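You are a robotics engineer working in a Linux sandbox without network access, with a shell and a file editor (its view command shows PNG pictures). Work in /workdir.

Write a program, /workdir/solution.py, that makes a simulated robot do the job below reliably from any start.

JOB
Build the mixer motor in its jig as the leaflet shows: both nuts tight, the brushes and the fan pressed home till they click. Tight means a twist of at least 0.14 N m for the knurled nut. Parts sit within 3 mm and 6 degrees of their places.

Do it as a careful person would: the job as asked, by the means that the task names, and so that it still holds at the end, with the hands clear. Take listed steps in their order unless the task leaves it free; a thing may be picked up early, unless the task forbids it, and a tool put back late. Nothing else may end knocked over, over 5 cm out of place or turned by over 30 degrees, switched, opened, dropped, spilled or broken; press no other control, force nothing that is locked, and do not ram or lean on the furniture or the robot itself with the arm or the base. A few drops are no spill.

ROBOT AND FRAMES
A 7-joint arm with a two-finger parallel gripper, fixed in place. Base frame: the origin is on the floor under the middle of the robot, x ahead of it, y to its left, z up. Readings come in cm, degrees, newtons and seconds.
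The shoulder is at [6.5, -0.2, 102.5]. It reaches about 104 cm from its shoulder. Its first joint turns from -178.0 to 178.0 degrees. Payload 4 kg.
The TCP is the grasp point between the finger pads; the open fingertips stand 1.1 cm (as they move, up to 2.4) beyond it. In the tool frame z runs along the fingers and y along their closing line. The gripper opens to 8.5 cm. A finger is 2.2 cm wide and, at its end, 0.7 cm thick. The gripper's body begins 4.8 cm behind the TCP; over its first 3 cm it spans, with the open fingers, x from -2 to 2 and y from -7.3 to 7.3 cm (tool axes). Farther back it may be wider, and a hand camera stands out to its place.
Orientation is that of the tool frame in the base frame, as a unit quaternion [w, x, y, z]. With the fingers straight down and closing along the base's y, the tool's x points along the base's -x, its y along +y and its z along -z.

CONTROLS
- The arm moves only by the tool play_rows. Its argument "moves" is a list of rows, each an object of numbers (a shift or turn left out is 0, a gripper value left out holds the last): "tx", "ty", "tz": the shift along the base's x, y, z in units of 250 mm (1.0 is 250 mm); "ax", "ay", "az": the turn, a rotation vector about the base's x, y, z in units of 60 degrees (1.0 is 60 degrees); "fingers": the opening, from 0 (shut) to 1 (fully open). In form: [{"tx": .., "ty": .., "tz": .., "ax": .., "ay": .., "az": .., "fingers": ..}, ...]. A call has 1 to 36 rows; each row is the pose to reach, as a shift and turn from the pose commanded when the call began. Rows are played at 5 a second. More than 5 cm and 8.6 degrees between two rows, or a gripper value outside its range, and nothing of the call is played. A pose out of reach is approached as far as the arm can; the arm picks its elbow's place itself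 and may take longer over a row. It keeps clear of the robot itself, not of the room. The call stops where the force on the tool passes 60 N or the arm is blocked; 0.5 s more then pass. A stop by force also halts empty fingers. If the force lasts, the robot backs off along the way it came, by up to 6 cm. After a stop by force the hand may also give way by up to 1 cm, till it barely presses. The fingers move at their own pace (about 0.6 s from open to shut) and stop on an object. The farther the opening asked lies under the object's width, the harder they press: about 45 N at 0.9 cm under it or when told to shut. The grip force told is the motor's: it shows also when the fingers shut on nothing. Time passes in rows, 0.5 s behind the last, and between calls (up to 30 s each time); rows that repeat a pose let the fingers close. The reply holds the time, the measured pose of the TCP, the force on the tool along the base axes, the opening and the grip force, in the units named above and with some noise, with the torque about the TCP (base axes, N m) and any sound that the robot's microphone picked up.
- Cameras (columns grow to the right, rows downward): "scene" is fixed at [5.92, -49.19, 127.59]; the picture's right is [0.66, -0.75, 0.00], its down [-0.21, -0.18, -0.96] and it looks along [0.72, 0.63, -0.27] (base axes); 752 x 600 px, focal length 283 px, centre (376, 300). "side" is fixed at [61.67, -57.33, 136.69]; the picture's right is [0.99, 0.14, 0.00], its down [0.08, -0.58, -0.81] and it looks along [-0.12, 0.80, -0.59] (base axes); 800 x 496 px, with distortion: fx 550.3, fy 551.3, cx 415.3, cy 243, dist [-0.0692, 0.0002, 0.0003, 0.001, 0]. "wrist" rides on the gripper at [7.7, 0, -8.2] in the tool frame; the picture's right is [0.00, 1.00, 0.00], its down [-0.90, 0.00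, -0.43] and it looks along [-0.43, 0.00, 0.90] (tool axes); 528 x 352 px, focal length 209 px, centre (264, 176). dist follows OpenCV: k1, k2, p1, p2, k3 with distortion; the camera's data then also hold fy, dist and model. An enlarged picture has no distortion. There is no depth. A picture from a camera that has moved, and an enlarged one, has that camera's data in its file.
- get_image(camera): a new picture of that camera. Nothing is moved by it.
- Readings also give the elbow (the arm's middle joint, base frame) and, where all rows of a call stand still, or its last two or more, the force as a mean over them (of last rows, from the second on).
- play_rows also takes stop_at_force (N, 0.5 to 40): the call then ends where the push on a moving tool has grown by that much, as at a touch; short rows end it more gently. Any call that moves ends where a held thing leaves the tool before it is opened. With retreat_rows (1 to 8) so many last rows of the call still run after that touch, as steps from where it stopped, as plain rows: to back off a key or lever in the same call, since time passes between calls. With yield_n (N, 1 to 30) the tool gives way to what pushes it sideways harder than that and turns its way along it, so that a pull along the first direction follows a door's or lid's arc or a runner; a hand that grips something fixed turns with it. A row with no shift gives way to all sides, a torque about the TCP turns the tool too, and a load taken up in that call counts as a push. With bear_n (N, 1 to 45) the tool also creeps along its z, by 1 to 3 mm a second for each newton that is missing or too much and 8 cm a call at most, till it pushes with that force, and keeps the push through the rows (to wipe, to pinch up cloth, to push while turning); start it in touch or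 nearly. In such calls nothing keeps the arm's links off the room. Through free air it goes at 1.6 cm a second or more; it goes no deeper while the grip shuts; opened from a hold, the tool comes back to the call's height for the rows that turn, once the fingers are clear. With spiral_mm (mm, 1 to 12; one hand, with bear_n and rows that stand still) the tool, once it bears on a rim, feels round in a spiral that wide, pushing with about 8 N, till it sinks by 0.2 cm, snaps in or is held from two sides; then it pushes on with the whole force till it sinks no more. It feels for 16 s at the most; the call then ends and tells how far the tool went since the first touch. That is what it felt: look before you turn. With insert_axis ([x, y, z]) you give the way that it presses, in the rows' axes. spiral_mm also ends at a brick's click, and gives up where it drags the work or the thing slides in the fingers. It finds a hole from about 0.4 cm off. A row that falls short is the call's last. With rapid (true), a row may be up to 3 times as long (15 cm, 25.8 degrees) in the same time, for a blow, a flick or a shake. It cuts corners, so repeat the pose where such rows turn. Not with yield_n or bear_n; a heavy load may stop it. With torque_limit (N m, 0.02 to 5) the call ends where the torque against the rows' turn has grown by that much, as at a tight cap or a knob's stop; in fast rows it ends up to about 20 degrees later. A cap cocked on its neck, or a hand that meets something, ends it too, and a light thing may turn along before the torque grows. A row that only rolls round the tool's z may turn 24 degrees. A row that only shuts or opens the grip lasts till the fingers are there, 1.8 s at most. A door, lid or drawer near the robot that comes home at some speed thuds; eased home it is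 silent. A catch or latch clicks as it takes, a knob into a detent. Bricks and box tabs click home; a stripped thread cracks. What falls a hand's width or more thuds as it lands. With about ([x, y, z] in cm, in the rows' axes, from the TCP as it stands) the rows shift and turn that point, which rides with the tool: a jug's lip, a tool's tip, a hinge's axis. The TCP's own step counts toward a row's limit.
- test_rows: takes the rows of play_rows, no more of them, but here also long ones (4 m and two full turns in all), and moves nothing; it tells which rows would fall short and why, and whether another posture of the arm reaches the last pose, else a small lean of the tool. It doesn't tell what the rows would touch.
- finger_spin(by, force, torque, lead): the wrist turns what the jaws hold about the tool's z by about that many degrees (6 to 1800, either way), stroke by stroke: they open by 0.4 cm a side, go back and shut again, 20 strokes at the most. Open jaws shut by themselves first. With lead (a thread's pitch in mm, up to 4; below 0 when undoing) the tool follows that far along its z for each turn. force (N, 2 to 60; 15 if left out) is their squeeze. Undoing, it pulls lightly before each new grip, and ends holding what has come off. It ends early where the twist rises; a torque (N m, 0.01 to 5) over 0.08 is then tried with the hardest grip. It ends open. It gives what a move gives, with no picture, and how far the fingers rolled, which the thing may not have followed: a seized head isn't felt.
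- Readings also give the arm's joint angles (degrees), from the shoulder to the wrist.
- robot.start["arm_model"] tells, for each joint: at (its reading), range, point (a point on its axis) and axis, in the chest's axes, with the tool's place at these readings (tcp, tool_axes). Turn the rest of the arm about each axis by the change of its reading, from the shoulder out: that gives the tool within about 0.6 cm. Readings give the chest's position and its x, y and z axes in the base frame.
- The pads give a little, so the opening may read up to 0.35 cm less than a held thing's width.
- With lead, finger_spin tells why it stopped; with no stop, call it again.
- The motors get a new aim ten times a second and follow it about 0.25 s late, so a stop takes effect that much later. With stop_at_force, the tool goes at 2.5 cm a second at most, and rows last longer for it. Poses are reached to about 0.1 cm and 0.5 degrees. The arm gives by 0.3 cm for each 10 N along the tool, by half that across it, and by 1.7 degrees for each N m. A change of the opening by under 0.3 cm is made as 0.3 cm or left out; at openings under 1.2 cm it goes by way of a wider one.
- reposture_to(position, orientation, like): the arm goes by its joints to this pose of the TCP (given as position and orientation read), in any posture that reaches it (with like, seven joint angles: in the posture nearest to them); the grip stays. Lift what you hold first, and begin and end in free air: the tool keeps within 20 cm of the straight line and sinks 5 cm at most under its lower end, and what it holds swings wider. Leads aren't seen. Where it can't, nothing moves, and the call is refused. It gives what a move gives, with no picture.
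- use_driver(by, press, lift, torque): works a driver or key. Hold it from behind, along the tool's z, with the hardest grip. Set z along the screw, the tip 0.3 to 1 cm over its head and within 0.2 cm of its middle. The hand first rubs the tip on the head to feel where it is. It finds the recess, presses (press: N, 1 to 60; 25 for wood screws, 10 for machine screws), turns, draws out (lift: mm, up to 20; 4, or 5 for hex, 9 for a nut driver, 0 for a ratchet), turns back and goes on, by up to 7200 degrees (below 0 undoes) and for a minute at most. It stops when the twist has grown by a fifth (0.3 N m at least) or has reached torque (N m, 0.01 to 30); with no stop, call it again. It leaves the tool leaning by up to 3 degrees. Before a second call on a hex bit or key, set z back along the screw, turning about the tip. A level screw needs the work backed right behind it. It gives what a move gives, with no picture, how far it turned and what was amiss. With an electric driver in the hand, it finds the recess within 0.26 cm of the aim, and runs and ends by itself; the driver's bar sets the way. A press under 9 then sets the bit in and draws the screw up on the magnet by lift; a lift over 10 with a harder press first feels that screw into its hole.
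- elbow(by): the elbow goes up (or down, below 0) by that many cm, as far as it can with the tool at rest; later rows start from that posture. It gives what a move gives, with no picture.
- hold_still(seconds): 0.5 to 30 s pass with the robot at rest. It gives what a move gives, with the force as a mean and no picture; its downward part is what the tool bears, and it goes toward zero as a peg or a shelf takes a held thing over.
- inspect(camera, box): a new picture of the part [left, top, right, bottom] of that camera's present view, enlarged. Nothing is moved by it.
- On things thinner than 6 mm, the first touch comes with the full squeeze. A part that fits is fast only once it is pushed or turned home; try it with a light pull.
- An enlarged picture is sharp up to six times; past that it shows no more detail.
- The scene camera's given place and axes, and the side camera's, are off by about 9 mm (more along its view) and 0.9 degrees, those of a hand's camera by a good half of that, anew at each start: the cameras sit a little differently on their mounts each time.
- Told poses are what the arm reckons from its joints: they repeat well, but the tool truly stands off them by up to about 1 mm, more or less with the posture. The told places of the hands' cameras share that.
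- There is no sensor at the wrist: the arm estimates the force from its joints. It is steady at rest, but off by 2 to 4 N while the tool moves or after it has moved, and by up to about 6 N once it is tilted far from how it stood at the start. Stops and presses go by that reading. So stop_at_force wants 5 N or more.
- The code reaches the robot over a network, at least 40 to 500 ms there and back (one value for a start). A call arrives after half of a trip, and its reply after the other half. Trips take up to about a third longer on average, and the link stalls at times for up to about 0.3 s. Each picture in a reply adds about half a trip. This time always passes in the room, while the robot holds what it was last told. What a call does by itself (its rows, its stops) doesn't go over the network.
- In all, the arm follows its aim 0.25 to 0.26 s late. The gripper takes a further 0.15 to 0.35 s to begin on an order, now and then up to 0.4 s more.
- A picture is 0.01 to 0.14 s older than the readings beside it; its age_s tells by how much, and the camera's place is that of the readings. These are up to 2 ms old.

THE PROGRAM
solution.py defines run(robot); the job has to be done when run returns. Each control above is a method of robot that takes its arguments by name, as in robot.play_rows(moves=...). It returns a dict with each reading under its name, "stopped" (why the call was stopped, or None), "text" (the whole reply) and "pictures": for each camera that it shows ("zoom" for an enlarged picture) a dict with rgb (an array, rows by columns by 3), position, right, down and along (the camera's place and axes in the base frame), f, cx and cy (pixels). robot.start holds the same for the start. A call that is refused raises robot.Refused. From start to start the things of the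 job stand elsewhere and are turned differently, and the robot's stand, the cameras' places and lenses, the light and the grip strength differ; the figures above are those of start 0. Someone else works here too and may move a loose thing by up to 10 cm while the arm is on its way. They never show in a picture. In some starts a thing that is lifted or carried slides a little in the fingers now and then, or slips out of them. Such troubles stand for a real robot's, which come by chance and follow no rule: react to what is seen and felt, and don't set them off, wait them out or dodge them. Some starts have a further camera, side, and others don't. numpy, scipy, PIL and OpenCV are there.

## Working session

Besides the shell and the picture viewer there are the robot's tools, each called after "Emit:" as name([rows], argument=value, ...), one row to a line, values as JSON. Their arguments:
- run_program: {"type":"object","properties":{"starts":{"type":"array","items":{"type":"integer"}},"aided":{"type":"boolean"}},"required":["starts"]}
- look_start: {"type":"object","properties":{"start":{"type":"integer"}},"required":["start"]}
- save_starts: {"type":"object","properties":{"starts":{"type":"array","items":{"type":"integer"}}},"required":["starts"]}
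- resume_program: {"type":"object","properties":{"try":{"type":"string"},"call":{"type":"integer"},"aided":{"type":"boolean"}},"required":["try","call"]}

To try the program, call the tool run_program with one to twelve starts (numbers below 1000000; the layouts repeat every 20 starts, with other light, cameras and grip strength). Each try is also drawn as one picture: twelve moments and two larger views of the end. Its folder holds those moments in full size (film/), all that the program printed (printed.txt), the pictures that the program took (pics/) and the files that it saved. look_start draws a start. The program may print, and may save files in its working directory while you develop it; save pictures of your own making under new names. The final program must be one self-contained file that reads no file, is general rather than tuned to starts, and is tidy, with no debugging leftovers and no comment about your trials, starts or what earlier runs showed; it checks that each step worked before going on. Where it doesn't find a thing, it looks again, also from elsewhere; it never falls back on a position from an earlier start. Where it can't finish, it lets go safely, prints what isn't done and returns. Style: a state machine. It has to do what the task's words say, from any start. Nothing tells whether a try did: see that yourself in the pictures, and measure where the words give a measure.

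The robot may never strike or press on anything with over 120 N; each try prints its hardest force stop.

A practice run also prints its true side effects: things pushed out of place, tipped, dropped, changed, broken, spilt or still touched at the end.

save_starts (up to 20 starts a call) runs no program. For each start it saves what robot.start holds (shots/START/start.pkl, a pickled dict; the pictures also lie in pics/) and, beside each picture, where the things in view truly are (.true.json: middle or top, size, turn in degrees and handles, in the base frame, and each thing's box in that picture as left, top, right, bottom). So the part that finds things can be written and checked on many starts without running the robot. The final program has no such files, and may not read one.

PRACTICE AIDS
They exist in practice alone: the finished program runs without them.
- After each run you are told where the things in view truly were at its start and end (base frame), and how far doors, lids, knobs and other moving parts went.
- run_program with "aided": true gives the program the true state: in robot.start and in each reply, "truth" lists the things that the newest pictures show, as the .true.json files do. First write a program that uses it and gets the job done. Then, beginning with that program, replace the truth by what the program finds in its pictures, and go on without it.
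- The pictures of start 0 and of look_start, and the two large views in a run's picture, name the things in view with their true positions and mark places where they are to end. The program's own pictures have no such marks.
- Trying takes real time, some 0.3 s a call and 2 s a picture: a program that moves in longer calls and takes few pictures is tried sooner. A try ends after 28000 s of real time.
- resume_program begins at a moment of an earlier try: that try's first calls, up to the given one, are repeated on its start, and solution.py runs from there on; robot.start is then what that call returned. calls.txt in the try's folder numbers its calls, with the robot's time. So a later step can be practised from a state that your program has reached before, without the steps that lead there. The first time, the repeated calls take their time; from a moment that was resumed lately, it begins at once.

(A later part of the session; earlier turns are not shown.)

Emit:
run_program(starts=[430,431,432,433,434,435,436,437,438,439])

```text
start 430: the program ran to its end; ended at 2004 s after 820 calls; force stops 0; side effects: none; picture: runs/100_start430/film.png
truly, at the start (base frame, cm): lower bracket middle [13.7, 54.1, 80.3], turned 123.0 degrees; sealed bearing middle [50.8, 28.0, 73.7], turned -44.0 degrees; mixer armature middle [29.7, 55.7, 73.8], turned 24.0 degrees; air baffle middle [44.6, 57.7, 72.8], turned -158.0 degrees; field coil middle [27.4, 48.7, 75.6], turned -52.0 degrees; upper bracket middle [69.2, 10.9, 73.7], turned -19.0 degrees; sealed bearing middle [55.2, 23.8, 73.7], turned -44.0 degrees; spacer sleeve middle [36.8, 31.1, 74.1], turned 99.0 degrees; spacer sleeve middle [48.0, 50.2, 74.1], turned 116.0 degrees; knurled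 nut middle [70.6, 31.8, 72.8], turned -82.0 degrees; carbon brush middle [59.0, 33.4, 72.7], turned -24.0 degrees; knurled nut middle [53.6, 18.3, 73.6], turned 49.0 degrees; carbon brush middle [63.6, 31.4, 72.7], turned -24.0 degrees; cooling fan middle [62.4, 35.3, 72.8], turned -26.0 degrees; parts board middle [52.8, 21.3, 73.0], turned -44.0 degrees
truly, at the end (base frame, cm): lower bracket middle [38.7, 38.8, 81.3], turned 134.0 degrees; sealed bearing middle [38.7, 38.8, 75.1], turned -46.0 degrees; mixer armature middle [38.7, 38.8, 82.6], turned -169.0 degrees; air baffle middle [38.8, 38.8, 77.5], turned -46.0 degrees; field coil middle [38.8, 38.8, 80.9], turned -46.0 degrees; upper bracket middle [38.7, 38.8, 86.9], turned 134.0 degrees; sealed bearing middle [38.7, 38.8, 88.9], turned -26.0 degrees; spacer sleeve middle [36.0, 41.6, 85.5], turned 96.0 degrees; spacer sleeve middle [41.5, 36.0, 85.5], turned 169.0 degrees; knurled nut middle [41.5, 36.0, 89.0], turned -27.0 degrees; carbon brush middle [36.4, 36.5, 86.0], turned -46.0 degrees; knurled nut middle [36.0, 41.6, 89.0], turned 104.0 degrees; carbon brush middle [41.1, 41.1, 86.0], turned 134.0 degrees; cooling fan middle [38.7, 38.8, 90.9], turned -45.0 degrees; parts board middle [52.8, 21.3, 73.0], turned -44.0 degrees

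start 431: the program ran to its end; ended at 1736 s after 784 calls; force stops 0; side effects: none; picture: runs/100_start431/film.png
truly, at the start (base frame, cm): lower bracket middle [28.4, 53.2, 80.3], turned -149.0 degrees; sealed bearing middle [48.5, 30.3, 73.7], turned -41.0 degrees; mixer armature middle [47.1, 51.6, 73.8], turned 153.0 degrees; air baffle middle [4.5, 70.6, 72.8], turned -91.0 degrees; field coil middle [19.7, 47.1, 75.6], turned -41.0 degrees; upper bracket middle [38.5, 61.3, 73.7], turned 65.0 degrees; sealed bearing middle [53.1, 26.4, 73.7], turned -41.0 degrees; spacer sleeve middle [38.0, 28.1, 74.1], turned -22.0 degrees; spacer sleeve middle [47.1, 41.1, 74.1], turned -113.0 degrees; knurled nut middle [40.6, 51.6, 72.8], turned 11.0 degrees; carbon brush middle [54.9, 42.1, 72.7], turned -44.0 degrees; knurled nut middle [62.1, 45.7, 72.8], turned -96.0 degrees; carbon brush middle [64.7, 35.9, 72.7], turned -48.0 degrees; cooling fan middle [67.1, 17.9, 72.8], turned 120.0 degrees; drilled block middle [18.2, 67.7, 73.2], turned -45.0 degrees
truly, at the end (base frame, cm): lower bracket middle [35.2, 42.3, 81.3], turned 134.0 degrees; sealed bearing middle [35.2, 42.3, 75.1], turned -31.0 degrees; mixer armature middle [35.2, 42.3, 82.7], turned 120.0 degrees; air baffle middle [35.1, 42.4, 77.5], turned -45.0 degrees; field coil middle [35.2, 42.4, 80.9], turned -45.0 degrees; upper bracket middle [35.2, 42.4, 86.9], turned 134.0 degrees; sealed bearing middle [35.2, 42.3, 88.9], turned -27.0 degrees; spacer sleeve middle [32.4, 45.1, 85.5], turned 41.0 degrees; spacer sleeve middle [37.9, 39.6, 85.5], turned -55.0 degrees; knurled nut middle [37.9, 39.5, 89.0], turned 36.0 degrees; carbon brush middle [37.5, 44.7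, 86.0], turned 134.0 degrees; knurled nut middle [32.5, 45.1, 89.0], turned -54.0 degrees; carbon brush middle [32.8, 40.1, 86.0], turned -46.0 degrees; cooling fan middle [35.2, 42.4, 90.9], turned -165.0 degrees

start 432: the program ran to its end; ended at 1779 s after 760 calls; force stops 0; side effects: none; picture: runs/100_start432/film.png
truly, at the start (base frame, cm): lower bracket middle [29.6, 51.6, 80.3], turned -104.0 degrees; sealed bearing middle [50.9, 26.3, 73.7], turned -47.0 degrees; mixer armature middle [33.4, 66.4, 73.8], turned -167.0 degrees; air baffle middle [13.8, 71.1, 72.8], turned 60.0 degrees; field coil middle [45.8, 51.0, 75.6], turned -45.0 degrees; upper bracket middle [36.1, 30.1, 73.7], turned 79.0 degrees; sealed bearing middle [55.0, 21.9, 73.7], turned -47.0 degrees; spacer sleeve middle [49.0, 29.2, 74.9], turned 160.0 degrees; spacer sleeve middle [62.5, 5.7, 74.1], turned -127.0 degrees; knurled nut middle [58.1, 31.1, 72.8], turned -94.0 degrees; carbon brush middle [64.6, 26.2, 72.7], turned -33.0 degrees; knurled nut middle [66.4, 31.9, 72.8], turned -115.0 degrees; carbon brush middle [67.8, 23.9, 72.7], turned -29.0 degrees; cooling fan middle [71.8, 15.4, 72.8], turned 159.0 degrees; parts board middle [52.5, 19.5, 73.0], turned -47.0 degrees
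truly, at the end (base frame, cm): lower bracket middle [38.7, 38.8, 81.3], turned -46.0 degrees; mixer armature middle [38.8, 38.8, 82.6], turned -134.0 degrees; air baffle middle [38.8, 38.7, 77.5], turned 134.0 degrees; field coil middle [38.8, 38.8, 80.9], turned -46.0 degrees; upper bracket middle [38.8, 38.8, 86.9], turned -46.0 degrees; spacer sleeve middle [36.0, 41.5, 85.5], turned -129.0 degrees; spacer sleeve middle [41.5, 36.0, 85.5], turned -29.0 degrees; knurled nut middle [36.0, 41.6, 89.0], turned -45.0 degrees; carbon brush middle [36.4, 36.5, 86.0], turned -46.0 degrees; knurled nut middle [41.5, 36.0, 89.0], turned 179.0 degrees; carbon brush middle [41.1, 41.1, 86.0], turned 134.0 degrees; cooling fan middle [38.8, 38.8, 90.9], turned -104.0 degrees; parts board middle [52.4, 19.7, 73.0], turned -46.0 degrees

start 433: the program ran to its end; ended at 1820 s after 807 calls; force stops 0; side effects: none; picture: runs/100_start433/film.png
truly, at the start (base frame, cm): lower bracket middle [57.7, 47.0, 80.3], turned -27.0 degrees; sealed bearing middle [43.3, 26.1, 73.7], turned -86.0 degrees; mixer armature middle [36.2, 73.3, 73.8], turned -64.0 degrees; air baffle middle [34.1, 46.1, 72.8], turned -52.0 degrees; field coil middle [43.5, 58.8, 75.6], turned 17.0 degrees; upper bracket middle [55.6, 22.4, 73.7], turned -89.0 degrees; sealed bearing middle [43.7, 20.1, 73.7], turned -86.0 degrees; spacer sleeve middle [58.8, 39.5, 74.1], turned 68.0 degrees; spacer sleeve middle [45.9, 5.5, 74.1], turned 19.0 degrees; knurled nut middle [71.4, 6.9, 72.8], turned -94.0 degrees; carbon brush middle [50.3, 14.9, 72.7], turned -107.0 degrees; knurled nut middle [34.7, 18.1, 73.6], turned 147.0 degrees; carbon brush middle [62.7, 15.3,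 72.7], turned -110.0 degrees; cooling fan middle [66.3, 14.7, 73.1], turned 145.0 degrees; parts board middle [40.2, 19.8, 73.0], turned -86.0 degrees
truly, at the end (base frame, cm): lower bracket middle [44.8, 40.0, 81.3], turned -91.0 degrees; sealed bearing middle [44.8, 40.0, 75.1], turned -76.0 degrees; mixer armature middle [44.8, 40.0, 82.6], turned 89.0 degrees; air baffle middle [44.8, 40.1, 77.5], turned -90.0 degrees; field coil middle [44.8, 40.0, 80.9], turned 89.0 degrees; upper bracket middle [44.8, 40.0, 86.9], turned -91.0 degrees; sealed bearing middle [44.8, 40.0, 88.8], turned -70.0 degrees; spacer sleeve middle [44.9, 43.9, 85.5], turned 90.0 degrees; spacer sleeve middle [44.7, 36.1, 85.5], turned 72.0 degrees; knurled nut middle [44.8, 36.1, 89.0], turned -63.0 degrees; carbon brush middle [41.5, 40.1, 86.0], turned -91.0 degrees; knurled nut middle [44.9, 43.9, 89.0], turned -113.0 degrees; carbon brush middle [48.1, 40.0, 86.0], turned -91.0 degrees; cooling fan middle [44.8, 40.0, 90.9], turned -120.0 degrees; parts board middle [40.2, 19.7, 73.0], turned -86.0 degrees

start 434: the program ran to its end; ended at 1870 s after 778 calls; force stops 0; side effects: none; picture: runs/100_start434/film.png
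truly, at the start (base frame, cm): lower bracket middle [24.0, 75.3, 80.3], turned 118.0 degrees; sealed bearing middle [37.7, 37.7, 73.7], turned -45.0 degrees; mixer armature middle [31.7, 66.0, 73.8], turned -167.0 degrees; air baffle middle [2.8, 68.3, 72.8], turned -51.0 degrees; field coil middle [15.5, 58.4, 75.6], turned 47.0 degrees; upper bracket middle [46.0, 52.8, 73.7], turned 31.0 degrees; sealed bearing middle [41.9, 33.4, 73.7], turned -45.0 degrees; spacer sleeve middle [49.2, 60.3, 74.1], turned -53.0 degrees; spacer sleeve middle [17.7, 46.2, 74.1], turned -175.0 degrees; knurled nut middle [16.0, 50.3, 72.8], turned -50.0 degrees; carbon brush middle [47.6, 39.3, 72.7], turned -13.0 degrees; knurled nut middle [35.4, 53.7, 72.8], turned 157.0 degrees; carbon brush middle [53.2, 39.0, 72.7], turned -44.0 degrees; cooling fan middle [58.0, 23.7, 72.8], turned 4.0 degrees; parts board middle [39.5, 31.0, 73.0], turned -45.0 degrees
truly, at the end (base frame, cm): lower bracket middle [28.1, 49.4, 81.3], turned 135.0 degrees; sealed bearing middle [28.1, 49.4, 75.1], turned -81.0 degrees; mixer armature middle [28.1, 49.4, 82.6], turned 135.0 degrees; air baffle middle [28.1, 49.4, 77.5], turned -45.0 degrees; field coil middle [28.1, 49.4, 80.9], turned 135.0 degrees; upper bracket middle [28.1, 49.4, 86.9], turned 135.0 degrees; sealed bearing middle [28.1, 49.4, 88.8], turned -28.0 degrees; spacer sleeve middle [30.8, 46.6, 85.5], turned -2.0 degrees; spacer sleeve middle [25.3, 52.1, 85.5], turned -139.0 degrees; knurled nut middle [30.9, 46.6, 89.0], turned -44.0 degrees; carbon brush middle [25.7, 47.1, 86.0], turned -45.0 degrees; knurled nut middle [25.4, 52.2, 89.0], turned 178.0 degrees; carbon brush middle [30.4, 51.7, 86.0], turned 135.0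 degrees; cooling fan middle [28.1, 49.4, 90.9], turned 75.0 degrees; parts board middle [39.5, 31.0, 73.0], turned -45.0 degrees

start 435: the program ran to its end; ended at 1819 s after 847 calls; force stops 0; side effects: none; picture: runs/100_start435/film.png
truly, at the start (base frame, cm): lower bracket middle [28.2, 64.2, 80.3], turned -118.0 degrees; sealed bearing middle [43.0, 28.2, 73.7], turned -45.0 degrees; mixer armature middle [5.2, 72.8, 73.8], turned 133.0 degrees; air baffle middle [-0.1, 64.2, 72.9], turned 61.0 degrees; field coil middle [19.4, 45.4, 75.6], turned -110.0 degrees; upper bracket middle [38.8, 53.1, 73.7], turned -45.0 degrees; sealed bearing middle [47.2, 23.9, 73.7], turned -45.0 degrees; spacer sleeve middle [61.2, 21.2, 74.1], turned 41.0 degrees; spacer sleeve middle [26.6, 32.4, 74.1], turned 62.0 degrees; knurled nut middle [76.7, 32.7, 72.8], turned -166.0 degrees; carbon brush middle [62.0, 32.8, 72.7], turned -32.0 degrees; knurled nut middle [32.5, 22.0, 72.8], turned -153.0 degrees; carbon brush middle [59.6, 24.7, 72.7], turned -50.0 degrees; cooling fan middle [48.9, 8.0, 72.8], turned -54.0 degrees; parts board middle [44.8, 21.4, 73.0], turned -45.0 degrees
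truly, at the end (base frame, cm): lower bracket middle [31.7, 38.8, 81.3], turned 134.0 degrees; sealed bearing middle [31.7, 38.8, 75.1], turned -6.0 degrees; mixer armature middle [31.7, 38.8, 82.6], turned -151.0 degrees; air baffle middle [31.7, 38.8, 77.5], turned 135.0 degrees; field coil middle [31.6, 38.8, 80.9], turned -46.0 degrees; upper bracket middle [31.7, 38.8, 86.9], turned -46.0 degrees; sealed bearing middle [31.7, 38.8, 88.8], turned -15.0 degrees; spacer sleeve middle [29.0, 41.6, 85.5], turned 124.0 degrees; spacer sleeve middle [34.4, 36.0, 85.5], turned 62.0 degrees; knurled nut middle [28.9, 41.6, 89.0], turned -100.0 degrees; carbon brush middle [34.0, 41.1, 86.0], turned 134.0 degrees; knurled nut middle [34.4, 36.0, 89.0], turned -112.0 degrees; carbon brush middle [29.3, 36.5, 86.0], turned -45.0 degrees; cooling fan middle [31.7, 38.8, 90.9], turned 135.0 degrees; parts board middle [44.7, 21.5, 73.0], turned -45.0 degrees

start 436: the program ran to its end; ended at 1803 s after 738 calls; force stops 0; side effects: none; picture: runs/100_start436/film.png
truly, at the start (base frame, cm): lower bracket middle [35.2, 62.4, 80.3], turned 80.0 degrees; sealed bearing middle [50.0, 35.2, 73.7], turned -45.0 degrees; mixer armature middle [16.8, 64.1, 73.8], turned 35.0 degrees; air baffle middle [5.9, 67.6, 72.8], turned -164.0 degrees; field coil middle [21.3, 47.5, 75.6], turned 163.0 degrees; upper bracket middle [33.4, 41.1, 73.7], turned -159.0 degrees; sealed bearing middle [54.3, 31.0, 73.7], turned -45.0 degrees; spacer sleeve middle [61.5, 39.2, 74.1], turned -75.0 degrees; spacer sleeve middle [42.7, 23.6, 74.1], turned 177.0 degrees; knurled nut middle [39.7, 28.7, 72.8], turned -124.0 degrees; carbon brush middle [54.2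, 39.9, 72.7], turned -48.0 degrees; knurled nut middle [47.4, 22.4, 72.8], turned 19.0 degrees; carbon brush middle [73.4, 33.0, 72.7], turned -43.0 degrees; cooling fan middle [49.4, 47.3, 72.8], turned 179.0 degrees; drilled block middle [21.8, 71.3, 73.2], turned -45.0 degrees
truly, at the end (base frame, cm): lower bracket middle [38.7, 45.8, 81.3], turned 134.0 degrees; sealed bearing middle [38.7, 45.8, 75.1], turned -37.0 degrees; mixer armature middle [38.7, 45.8, 82.6], turned 136.0 degrees; air baffle middle [38.7, 45.8, 77.5], turned -46.0 degrees; field coil middle [38.7, 45.8, 80.9], turned -46.0 degrees; upper bracket middle [38.7, 45.8, 86.9], turned -45.0 degrees; sealed bearing middle [38.7, 45.8, 88.9], turned -32.0 degrees; spacer sleeve middle [41.4, 43.1, 85.5], turned -5.0 degrees; spacer sleeve middle [36.0, 48.7, 85.5], turned -111.0 degrees; knurled nut middle [36.0, 48.6, 89.0], turned -85.0 degrees; carbon brush middle [36.4, 43.5, 86.0], turned -45.0 degrees; knurled nut middle [41.5, 43.1, 89.0], turned 56.0 degrees; carbon brush middle [41.0, 48.2, 86.0], turned 135.0 degrees; cooling fan middle [38.7, 45.8, 90.9], turned -135.0 degrees; parts board middle [51.8, 28.5, 73.0], turned -45.0 degrees

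start 437: the program ran to its end; ended at 1475 s after 652 calls; force stops 0; side effects: none; picture: runs/100_start437/film.png
truly, at the start (base frame, cm): lower bracket middle [24.7, 54.8, 80.3], turned 172.0 degrees; sealed bearing middle [50.0, 36.0, 73.7], turned -50.0 degrees; mixer armature middle [31.9, 81.8, 73.8], turned 67.0 degrees; air baffle middle [43.1, 67.3, 72.8], turned -167.0 degrees; field coil middle [8.1, 75.0, 75.6], turned 20.0 degrees; upper bracket middle [48.1, 49.5, 73.7], turned 58.0 degrees; sealed bearing middle [53.9, 31.4, 73.7], turned -50.0 degrees; spacer sleeve middle [38.1, 36.3, 74.1], turned 49.0 degrees; spacer sleeve middle [71.2, 55.0, 74.1], turned 3.0 degrees; knurled nut middle [57.6, 21.7, 73.6], turned -21.0 degrees; carbon brush middle [56.1, 45.4, 72.7], turned -33.0 degrees; knurled nut middle [70.5, 22.4, 72.8], turned -51.0 degrees; carbon brush middle [61.8, 43.4, 72.7], turned -43.0 degrees; cooling fan middle [72.3, 29.2, 72.8], turned 135.0 degrees; parts board middle [51.2, 29.1, 73.0], turned -50.0 degrees
truly, at the end (base frame, cm): lower bracket middle [38.7, 45.8, 81.3], turned 134.0 degrees; sealed bearing middle [38.7, 45.8, 75.1], turned -46.0 degrees; mixer armature middle [38.7, 45.8, 82.6], turned 100.0 degrees; air baffle middle [38.8, 45.9, 77.5], turned 134.0 degrees; field coil middle [38.7, 45.9, 80.9], turned -46.0 degrees; upper bracket middle [38.7, 45.8, 86.9], turned 134.0 degrees; sealed bearing middle [38.7, 45.8, 88.9], turned -39.0 degrees; spacer sleeve middle [36.0, 48.6, 85.5], turned 119.0 degrees; spacer sleeve middle [41.5, 43.0, 85.5], turned 81.0 degrees; knurled nut middle [36.0, 48.6, 89.0], turned 37.0 degrees; carbon brush middle [36.3, 43.5, 86.0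], turned -46.0 degrees; knurled nut middle [41.5, 43.1, 89.0], turned 5.0 degrees; carbon brush middle [41.1, 48.1, 86.0], turned 134.0 degrees; cooling fan middle [38.7, 45.8, 90.9], turned -136.0 degrees; parts board middle [51.2, 29.1, 73.0], turned -50.0 degrees

start 438: the program ran to its end; ended at 1678 s after 694 calls; force stops 0; side effects: none; picture: runs/100_start438/film.png
truly, at the start (base frame, cm): lower bracket middle [26.4, 52.3, 80.3], turned -127.0 degrees; sealed bearing middle [52.3, 27.0, 73.7], turned -45.0 degrees; mixer armature middle [31.0, 34.7, 73.8], turned -163.0 degrees; air baffle middle [7.2, 69.2, 72.8], turned -2.0 degrees; field coil middle [46.3, 58.2, 75.6], turned 59.0 degrees; upper bracket middle [58.0, 37.7, 73.7], turned 89.0 degrees; sealed bearing middle [56.6, 22.8, 73.7], turned -45.0 degrees; spacer sleeve middle [39.7, 27.4, 74.1], turned -38.0 degrees; spacer sleeve middle [73.7, 37.3, 74.1], turned -127.0 degrees; knurled nut middle [62.5, 6.2, 72.8], turned -163.0 degrees; carbon brush middle [68.2, 31.3, 72.7], turned -35.0 degrees; knurled nut middle [41.1, 50.2, 72.8], turned 21.0 degrees; carbon brush middle [68.8, 19.0, 72.7], turned -38.0 degrees; cooling fan middle [47.3, 22.3, 74.0], turned -125.0 degrees; parts board middle [54.1, 20.3, 73.0], turned -45.0 degrees
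truly, at the end (base frame, cm): lower bracket middle [38.8, 38.7, 81.3], turned 134.0 degrees; sealed bearing middle [38.8, 38.8, 75.1], turned -17.0 degrees; mixer armature middle [38.8, 38.8, 82.7], turned -135.0 degrees; air baffle middle [38.8, 38.8, 77.5], turned -46.0 degrees; field coil middle [38.8, 38.8, 80.9], turned 134.0 degrees; upper bracket middle [38.8, 38.8, 86.9], turned 134.0 degrees; sealed bearing middle [38.8, 38.8, 88.9], turned -25.0 degrees; spacer sleeve middle [41.5, 36.0, 85.5], turned -93.0 degrees; spacer sleeve middle [36.0, 41.6, 85.5], turned -172.0 degrees; knurled nut middle [36.0, 41.5, 89.0], turned -89.0 degrees; carbon brush middle [41.1, 41.1, 86.0], turned 134.0 degrees; knurled nut middle [41.5, 36.0, 89.0], turned 42.0 degrees; carbon brush middle [36.4, 36.5, 86.0], turned -46.0 degrees; cooling fan middle [38.8, 38.8, 90.9], turned 46.0 degrees

start 439: the program ran to its end; ended at 1685 s after 807 calls; force stops 0; side effects: none; picture: runs/100_start439/film.png
truly, at the start (base frame, cm): lower bracket middle [39.5, 62.3, 80.3], turned -150.0 degrees; sealed bearing middle [53.6, 31.7, 73.7], turned -45.0 degrees; mixer armature middle [53.4, 49.3, 73.8], turned 49.0 degrees; air baffle middle [12.3, 64.9, 72.8], turned -114.0 degrees; field coil middle [27.3, 53.3, 75.6], turned -158.0 degrees; upper bracket middle [69.3, 11.4, 73.7], turned 151.0 degrees; sealed bearing middle [57.8, 27.4, 73.7], turned -45.0 degrees; spacer sleeve middle [45.7, 22.1, 74.1], turned 10.0 degrees; spacer sleeve middle [33.5, 41.8, 74.1], turned 73.0 degrees; knurled nut middle [74.7, 38.7, 72.8], turned 70.0 degrees; carbon brush middle [67.1, 39.9, 72.7], turned -79.0 degrees; knurled nut middle [60.0, 35.3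, 72.8], turned -54.0 degrees; carbon brush middle [73.4, 31.4, 72.7], turned -59.0 degrees; cooling fan middle [75.1, 28.4, 72.8], turned 70.0 degrees; parts board middle [55.4, 25.0, 73.0], turned -45.0 degrees
truly, at the end (base frame, cm): lower bracket middle [42.3, 42.3, 81.3], turned 134.0 degrees; sealed bearing middle [42.3, 42.3, 75.1], turned -33.0 degrees; mixer armature middle [42.3, 42.3, 82.7], turned 103.0 degrees; air baffle middle [42.3, 42.2, 77.5], turned -46.0 degrees; field coil middle [42.3, 42.2, 80.9], turned -46.0 degrees; upper bracket middle [42.3, 42.3, 86.9], turned -46.0 degrees; sealed bearing middle [42.3, 42.3, 88.9], turned -31.0 degrees; spacer sleeve middle [39.6, 45.1, 85.5], turned 85.0 degrees; spacer sleeve middle [45.1, 39.5, 85.5], turned 75.0 degrees; knurled nut middle [39.6, 45.1, 89.0], turned 109.0 degrees; carbon brush middle [44.7, 44.6, 86.0], turned 134.0 degrees; knurled nut middle [45.0, 39.5, 89.0], turned -8.0 degrees; carbon brush middle [40.0, 40.0, 86.0], turned -45.0 degrees; cooling fan middle [42.3, 42.3, 90.9], turned 165.0 degrees; parts board middle [55.3, 25.1, 73.0], turned -45.0 degrees
```

```bash
cd /workdir && cmp solution.py /tmp/solution_v100.py && echo same && cat /tmp/vb.py && ls -d */100_start* 100_start* 2>/dev/null; cat dev/close.py
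```

```text
same
import sys,glob,os,json,numpy as np,cv2
from PIL import Image
rows=[]
for st,xy in ((423,(35.2,49.4)),(424,(31.7,38.7)),(426,(38.8,38.8)),(427,(35.2,42.3))):
    d=f'/workdir/runs/095_start{st}'
    L=[l.split() for l in open(d+'/calls.txt')]
    calls=[int(l[0]) for l in L if l[-1]=='inspect']; spin=min(int(l[0]) for l in L if l[-1]=='finger_spin')
    pics=sorted(glob.glob(d+'/pics/*_zoom.png'),key=lambda f:int(os.path.basename(f).split('_')[0]))
    def centred(f,z0):
        z=json.load(open(f[:-3]+'json')); z=z.get('camera',z); w,h=Image.open(f).size
        q=np.array([*xy,z0])-z['position']; dep=q@z['along']
        return np.hypot(q@z['right']-(w/2-z['cx'])/z['f']*dep,q@z['down']-(h/2-z['cy'])/z['f']*dep)<1.0 and dep>14.5 and w/z["f"]*dep<13.5
    out=[]
    for z0,hi in ((75.1,spin),(88.9,spin)):
        ok=[centred(f,z0) for f in pics]
        pairs=[i for i in range(len(pics)-1) if ok[i] and ok[i+1] and calls[i+1]-calls[i]>1 and calls[i]<hi]
        for i in (pairs[-1],pairs[-1]+1):
            im=cv2.resize(cv2.imread(pics[i]),(330,220)); cv2.putText(im,f'{st} c{calls[i]}',(3,15),0,.5,(0,255,255),1); out.append(im)
    rows.append(np.hstack(out))
cv2.imwrite('/tmp/m1.png',np.vstack(rows))
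runs/100_start430
runs/100_start431
runs/100_start432
runs/100_start433
runs/100_start434
runs/100_start435
runs/100_start436
runs/100_start437
runs/100_start438
runs/100_start439
# close.py run_dir : list inspect calls that are not survey views (call, time, camera position, file)
import sys,glob,os,json
d='/workdir/runs/'+sys.argv[1]
calls=[(int(l.split()[0]),float(l.split()[1])) for l in open(d+'/calls.txt') if l.split()[-1]=='inspect']
pics=sorted(glob.glob(d+'/pics/*_zoom.png'),key=lambda f:int(os.path.basename(f).split('_')[0]))
lo,hi=(int(a) for a in sys.argv[2:4]); n=0
for (c,t),f in zip(calls,pics):
    if not lo<=c<=hi: continue
    z=json.load(open(f[:-3]+'json')); z=z.get('camera',z)
    p,a=z['position'],z['along']
    import numpy as np
    from PIL import Image
    w,h=Image.open(f).size
    ray=np.array(a)+np.array(z['right'])*(w/2-z['cx'])/z['f']+np.array(z['down'])*(h/2-z['cy'])/z['f']
    hit=np.array(p)+ray*(73.5-p[2])/ray[2]
    if p[2]>111 and w/h>1.45 and abs(z['f']/ (209*2)-1)<0.12: n+=1; continue
    if n: print('   survey x',n); n=0
    print(c,int(t),'z%.0f'%p[2],np.round(hit[:2]),end=' | ')
```

```bash
cd /workdir && wc -l solution.py && grep -n -i -E "open\(|pickle|truth|imwrite|\.save|debug|trial|start [0-9]|TODO" solution.py; grep -n "print(" solution.py; grep -n "#" solution.py | head -80
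```

```text
2660 solution.py
2657:        print(f"Not done: {flaw}.")
2660:        print(f"Not done: {', '.join(left)}. Stopped because {job.reason}.")
28:# ---------------------------------------------------------------- geometry
29:# Lengths are in cm and angles in degrees; a pose is a 4 x 4 matrix.
268:# ---------------------------------------------------------------- the hand
285:    boxes += [(-2.0, -3.8, -7.9, 2.0, 3.8, -4.8, 0),      # palm
287:              (-5.0, -1.6, -14.2, -3.5, 1.6, -10.0, 0),   # cable socket
288:              (3.0, -1.2, -14.0, 7.0, 1.2, -9.5, 0),      # camera and its bracket
291:              (-4.8, -4.8, -36.0, 4.8, 4.8, -14.2, 4.8)]  # wrist
322:# ---------------------------------------------------------------- the things
323:# Each stands on z = 0 of its own frame; x runs from stud to stud.
380:# ---------------------------------------------------------------- fitting solids to pictures
587:# ---------------------------------------------------------------- the arm
653:    # -- what the arm can reach
691:    # -- moving
765:    # -- seeing
786:# ---------------------------------------------------------------- what stands on the bench, and ways past it
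792:        self.rolled, self.carbon = False, math.inf      # of a brush: if it lies on its side, and its carbon's width
794:        self.tried = []         # poses of the tool from which it was to be picked up
813:        self.lost = {}          # where a thing of each kind went missing, until one is gripped again
932:# ---------------------------------------------------------------- colours, measured against the table's blue
985:# ---------------------------------------------------------------- survey and calibration
1059:# ---------------------------------------------------------------- finding the things on the bench
1061:# How many there are of a kind, its hues, the attitudes in which it rests, and those in which it may lie
1062:# after a fall; each attitude with the turn about the vertical after which it looks the same (0: any turn).
1081:PIVOTS = {"brush": (-0.85, 0, 0.7), "armature": (0, 0, 7.3)}      # the middle of what shows best, if not of the whole
1383:# ---------------------------------------------------------------- the steps, and grasps that suit them
1385:# A grip pinches a line that runs along the part's z, from z0 to z1. `yaws` are the headings of the
1386:# hand camera in the part's frame and `pitches` the fingers' angles to that line (None: any). The pads
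1387:# keep above `floor` (None: the grip only serves to shift the part), and come on `slack` wider than the
1388:# part. An `endwise` grip closes along the part's z.
1414:# A step brings a part to one of its `homes` in the motor's frame, going along `way` for `lead` cm from
1415:# where it first meets the motor; the last `tight` cm take force. It may be let go `drops` short of home.
1416:# `pitch` is the range of angles between the fingers and the part's axis, with the best in the middle.
1417:# It is aimed from `hover` cm off, by the `guide`: how far round the entry to look, and at which parts.
1451:Grasp = namedtuple("Grasp", "hold grip pitch")      # `hold` is the tool's pose in the part's frame
1561:# ---------------------------------------------------------------- putting a thing down for a better grasp
1686:# ---------------------------------------------------------------- the hand at work
1688:SQUEEZE = {"air baffle": 0.6, "fan": 0.9}       # how far under a thing's width the fingers are told to go, if not 1 cm
1754:    # -- moving
1773:        if arm.joints[5] < 0 and abs(arm.joints[4]) > 60:       # a mirrored wrist has its range on the other side
1831:    # -- looking
1875:    # -- gripping
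1915:        if spread is None:      # seen from right above, a small thing hardly shows its height
1951:# ---------------------------------------------------------------- the state machine
1957:SPAN = (-34, 104)                                          # the bearings that the survey takes in
1958:RINGS = ((42, -8, 18), (53, -13, 15), (62, -18, 13))       # distance, lean and spacing of the survey's views
1959:FAIR = 4.0                                                 # a grasp that costs more is worth a regrasp
1960:PATIENCE = 12                                              # troubles in one step before the job is given up
1996:    # -- after a trouble
2031:    # -- finding things
2126:    # -- choosing what to pick up, and how
2273:    # -- fitting a part
2583:    # -- checking a step
2617:        if thing.kind not in ("armature", "upper bracket"):     # later parts are aimed by how these stand off home
2629:        lower = self.step.title == "lower bearing"      # no shaft or stud holds it up or keeps it straight
```

```bash
cd /workdir && sed -e 's/095_start/100_start/' -e 's/^for st,xy in .*/for st,xy in ((432,(38.8,38.8)),):/' /tmp/vb.py > /tmp/vb2.py && python /tmp/vb2.py; ls runs/100_start432 runs/100_start432/film; cat runs/100_start43*/printed.txt
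```

```text
runs/100_start432:
calls.txt
film
film.png
pics
printed.txt
solution.py

runs/100_start432/film:
00_0s.png
01_37s.png
02_85s.png
03_161s.png
04_228s.png
05_364s.png
06_506s.png
07_837s.png
08_1002s.png
09_1216s.png
10_1580s.png
11_1779s.png
```

```bash
cd /workdir && for s in 430 431 432 433 434 435 436 437 438 439; do echo "== $s"; python dev/close.py 100_start$s 0 3000 | tr '\n' '|' | tr '|' '\n' | awk '/survey x/ && $3>10 && NR>3 {print p4" |"p3" |"p2" |"p1" |"$0; n=3; next} n>0 {print "      then"$0; n--} {p4=p3;p3=p2;p2=p1;p1=$0}'; done
```

```text
== 430
 450 982 z90 [53. 18.]  | 452 988 z88 [54. 18.]  | 454 994 z89 [53. 18.]  | 457 1000 z84 [53. 18.]  |    survey x 28
      then518 1101 z90 [54. 18.] 
      then 520 1106 z89 [54. 18.] 
      then 522 1113 z89 [53. 18.] 
518 1101 z90 [54. 18.]  | 520 1106 z89 [54. 18.]  | 522 1113 z89 [53. 18.]  | 526 1120 z84 [53. 18.]  |    survey x 27
      then585 1215 z90 [54. 19.] 
      then 587 1221 z89 [55. 19.] 
      then 589 1228 z89 [54. 19.] 
== 431
 199 337 z97 [20. 46.]  | 201 339 z90 [20. 46.]  | 204 342 z97 [20. 46.]  | 206 347 z97 [19. 47.]  |    survey x 28
      then266 438 z97 [21. 52.] 
      then 268 443 z96 [21. 54.] 
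      then 270 450 z90 [22. 51.] 
 432 810 z83 [38. 61.]  | 434 812 z87 [36. 58.]  | 435 813 z87 [36. 58.]  | 436 814 z87 [36. 58.]  |    survey x 28
      then497 909 z97 [39. 63.] 
      then 499 913 z94 [39. 62.] 
      then 501 917 z88 [39. 62.] 
== 432
== 433
 410 758 z89 [35. 18.]  | 412 763 z89 [34. 17.]  | 415 768 z84 [34. 17.]  | 417 770 z88 [31. 16.]  |    survey x 26
      then474 857 z89 [45. 20.] 
      then 476 863 z88 [46. 20.] 
      then 479 872 z88 [45. 21.] 
 652 1552 z87 [62. 15.]  | 655 1557 z83 [62. 15.]  | 657 1559 z87 [60. 16.]  | 658 1560 z87 [60. 16.]  |    survey x 26
      then715 1648 z89 [63. 22.] 
      then 717 1651 z88 [63. 21.] 
      then 719 1660 z87 [63. 22.] 
== 434
 506 1201 z105 [19. 53.]  | 508 1207 z105 [30. 48.]  | 510 1212 z89 [16. 50.]  | 512 1219 z88 [16. 51.]  |    survey x 26
      then567 1311 z89 [18. 59.] 
      then 569 1318 z89 [18. 60.] 
      then 571 1323 z88 [18. 59.] 
== 435
 227 418 z97 [20. 45.]  | 229 421 z90 [19. 44.]  | 234 427 z86 [19. 44.]  | 236 429 z90 [18. 41.]  |    survey x 28
      then298 523 z96 [28. 55.] 
      then 300 528 z95 [30. 56.] 
      then 302 530 z90 [29. 55.] 
 740 1669 z91 [49.  8.]  | 742 1674 z87 [49.  8.]  | 748 1681 z83 [49.  8.]  | 750 1683 z87 [47. 10.]  |    survey x 28
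      then811 1763 z91 [42. 49.] 
      then 813 1768 z91 [42. 49.] 
      then 815 1773 z87 [42. 49.] 
== 436
== 437
== 438
== 439
 248 395 z98 [53. 50.]  | 250 398 z87 [67. 40.]  | 252 403 z87 [67. 39.]  | 254 408 z87 [68. 40.]  |    survey x 28
      then313 483 z99 [54. 49.] 
      then 315 489 z95 [54. 49.] 
      then 317 495 z81 [56. 47.] 
```

View /tmp/m1.png

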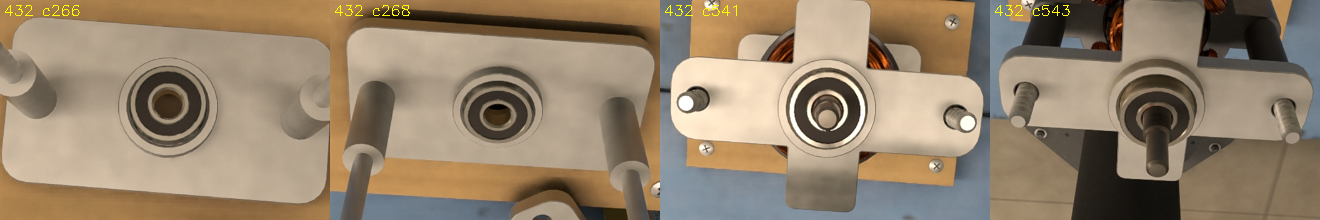

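```bash
cd /workdir && cat > /tmp/vs.py <<'E'
import glob,os,numpy as np,cv2
cases=[(430,[454,457,518,522,526,585]),(431,[199,201,204,206,266,270]),(431,[432,434,435,436,497,501]),(433,[410,412,415,417,474,476]),(433,[652,655,657,658,715,717]),(434,[506,508,510,512,567,569]),(435,[227,229,234,236,298,302]),(435,[740,742,748,750,811,815]),(439,[248,250,252,254,313,315])]
rows=[]
for st,cs in cases:
    d=f'/workdir/runs/100_start{st}'
    calls=[int(l.split()[0]) for l in open(d+'/calls.txt') if l.split()[-1]=='inspect']
    pics=sorted(glob.glob(d+'/pics/*_zoom.png'),key=lambda f:int(os.path.basename(f).split('_')[0]))
    m=dict(zip(calls,pics)); out=[]
    for c in cs:
        im=cv2.resize(cv2.imread(m[c]),(270,180)); cv2.putText(im,f'{st} c{c}',(3,15),0,.5,(0,255,255),1); out.append(im)
    rows.append(np.hstack(out))
cv2.imwrite('/tmp/m2.png',np.vstack(rows))
E
python /tmp/vs.py; ls -la /tmp/m1.png /tmp/m2.png
```

```text
-rw-r--r-- 1 agent agent  372488 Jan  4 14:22 /tmp/m1.png
-rw-r--r-- 1 agent agent 3438707 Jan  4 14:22 /tmp/m2.png
```

View /tmp/m2.png

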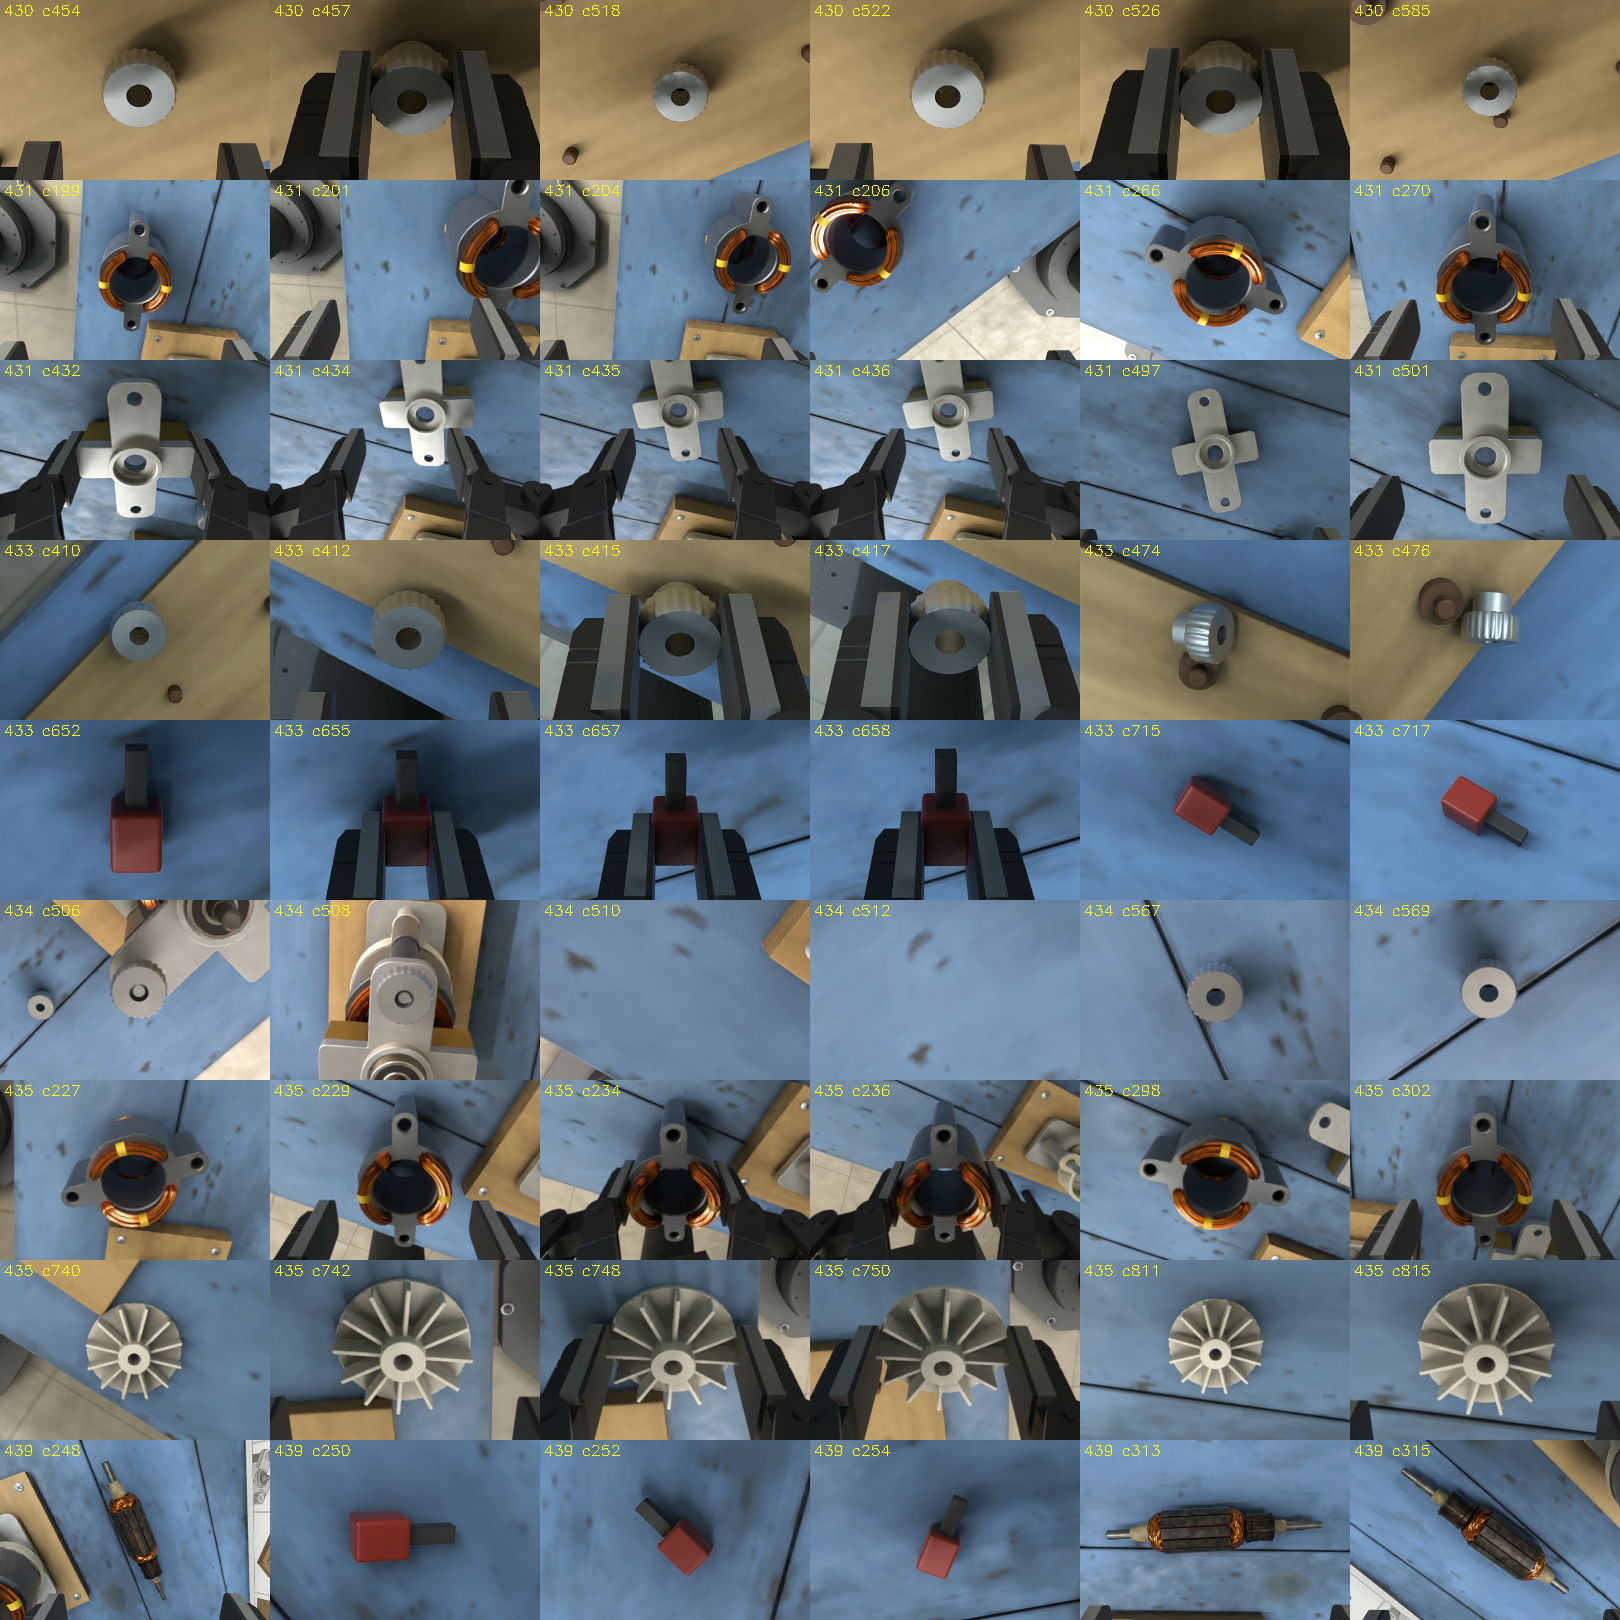

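```bash
cd /workdir && python dev/close.py 100_start439 150 345; echo; sed -n 235,262p runs/100_start439/calls.txt | cut -c1-160; for s in 430 431 432 433 434 435 436 437 438 439; do echo -n "$s: "; python dev/close.py 100_start$s 0 3000 | grep -o "survey x [0-9]*" | tr '\n' ' '; echo; done; grep -n "^    Step(\|Step(\"" solution.py | cut -c1-90
```

```text
179 259 z94 [43. 42.] | 181 262 z103 [42. 42.] | 183 266 z92 [13. 66.] | 185 269 z91 [13. 65.] | 187 272 z87 [13. 66.] | 190 277 z83 [13. 66.] | 192 278 z87 [12. 64.] | 195 291 z101 [51. 35.] | 196 292 z101 [47. 38.] | 200 295 z99 [50. 36.] | 207 310 z96 [43. 41.] | 209 317 z96 [41. 43.] | 212 321 z95 [27. 53.] | 214 327 z95 [28. 53.] | 216 331 z90 [27. 53.] | 220 336 z86 [27. 53.] | 222 338 z90 [24. 52.] | 225 351 z104 [52. 33.] | 226 352 z104 [46. 39.] | 233 357 z103 [52. 34.] | 242 379 z100 [44. 40.] | 244 385 z99 [38. 41.] | 246 390 z98 [54. 49.] | 248 395 z98 [53. 50.] | 250 398 z87 [67. 40.] | 252 403 z87 [67. 39.] | 254 408 z87 [68. 40.] |    survey x 28
313 483 z99 [54. 49.] | 315 489 z95 [54. 49.] | 317 495 z81 [56. 47.] | 323 501 z77 [56. 47.] | 325 503 z81 [48. 55.] | 328 518 z110 [50. 46.] | 329 518 z110 [44. 43.] | 336 523 z109 [50. 46.] | 344 545 z108 [42. 42.] | 
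235 368.9 s play_rows
236 370.7 s play_rows
237 371.6 s play_rows
238 373.9 s play_rows
239 375.4 s play_rows
240 377.9 s play_rows
241 379.0 s play_rows
242 379.0 s inspect
243 385.8 s play_rows
244 385.8 s inspect
245 390.7 s play_rows
246 390.8 s inspect
247 394.9 s play_rows
248 395.0 s inspect
249 398.9 s play_rows
250 398.9 s inspect
251 403.8 s play_rows
252 403.8 s inspect
253 408.4 s play_rows
254 408.4 s inspect
255 417.0 s play_rows
256 421.0 s play_rows
257 421.1 s inspect
258 422.8 s play_rows
259 422.9 s inspect
260 424.6 s play_rows
261 424.7 s inspect
262 426.5 s play_rows
430: survey x 30 survey x 28 survey x 27 
431: survey x 28 survey x 28 survey x 28 
432: survey x 30 
433: survey x 28 survey x 26 survey x 26 
434: survey x 28 survey x 26 
435: survey x 29 survey x 28 survey x 28 
436: survey x 28 
437: survey x 28 
438: survey x 30 
439: survey x 30 survey x 28 
1427:    Step("lower bracket", "lower bracket", turned(shift(), 180), -Z,
1429:    Step("lower bearing", "bearing", turned(shift(z=1.7), 15), -Z,
1431:    Step("air baffle", "air baffle", turned(shift(z=3.6), 180), -Z,
1433:    Step("field coil", "field coil", turned(shift(z=4.28), 180), -Z,
1435:    Step("armature", "armature", turned(shift(z=0.8), 15), -Z,
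1437:    *[Step("sleeve", "sleeve", turned(shift(x, 0, 10.45), 15), -Z,
1439:    Step("upper bracket", "upper bracket", turned(shift(z=12.15), 180), -Z,
1441:    Step("upper bearing", "bearing", turned(shift(z=15.5), 15), -Z,
1443:    *[Step("nut", "nut", turned(shift(x, 0, 15.22), 15), -Z,
1445:    *[Step("brush", "brush", [shift(0, 3.2 * side, 12.3) @ spin(Z, -90 * side)], -sid
1448:    Step("fan", "fan", turned(shift(z=17.0), 30), -Z,
```

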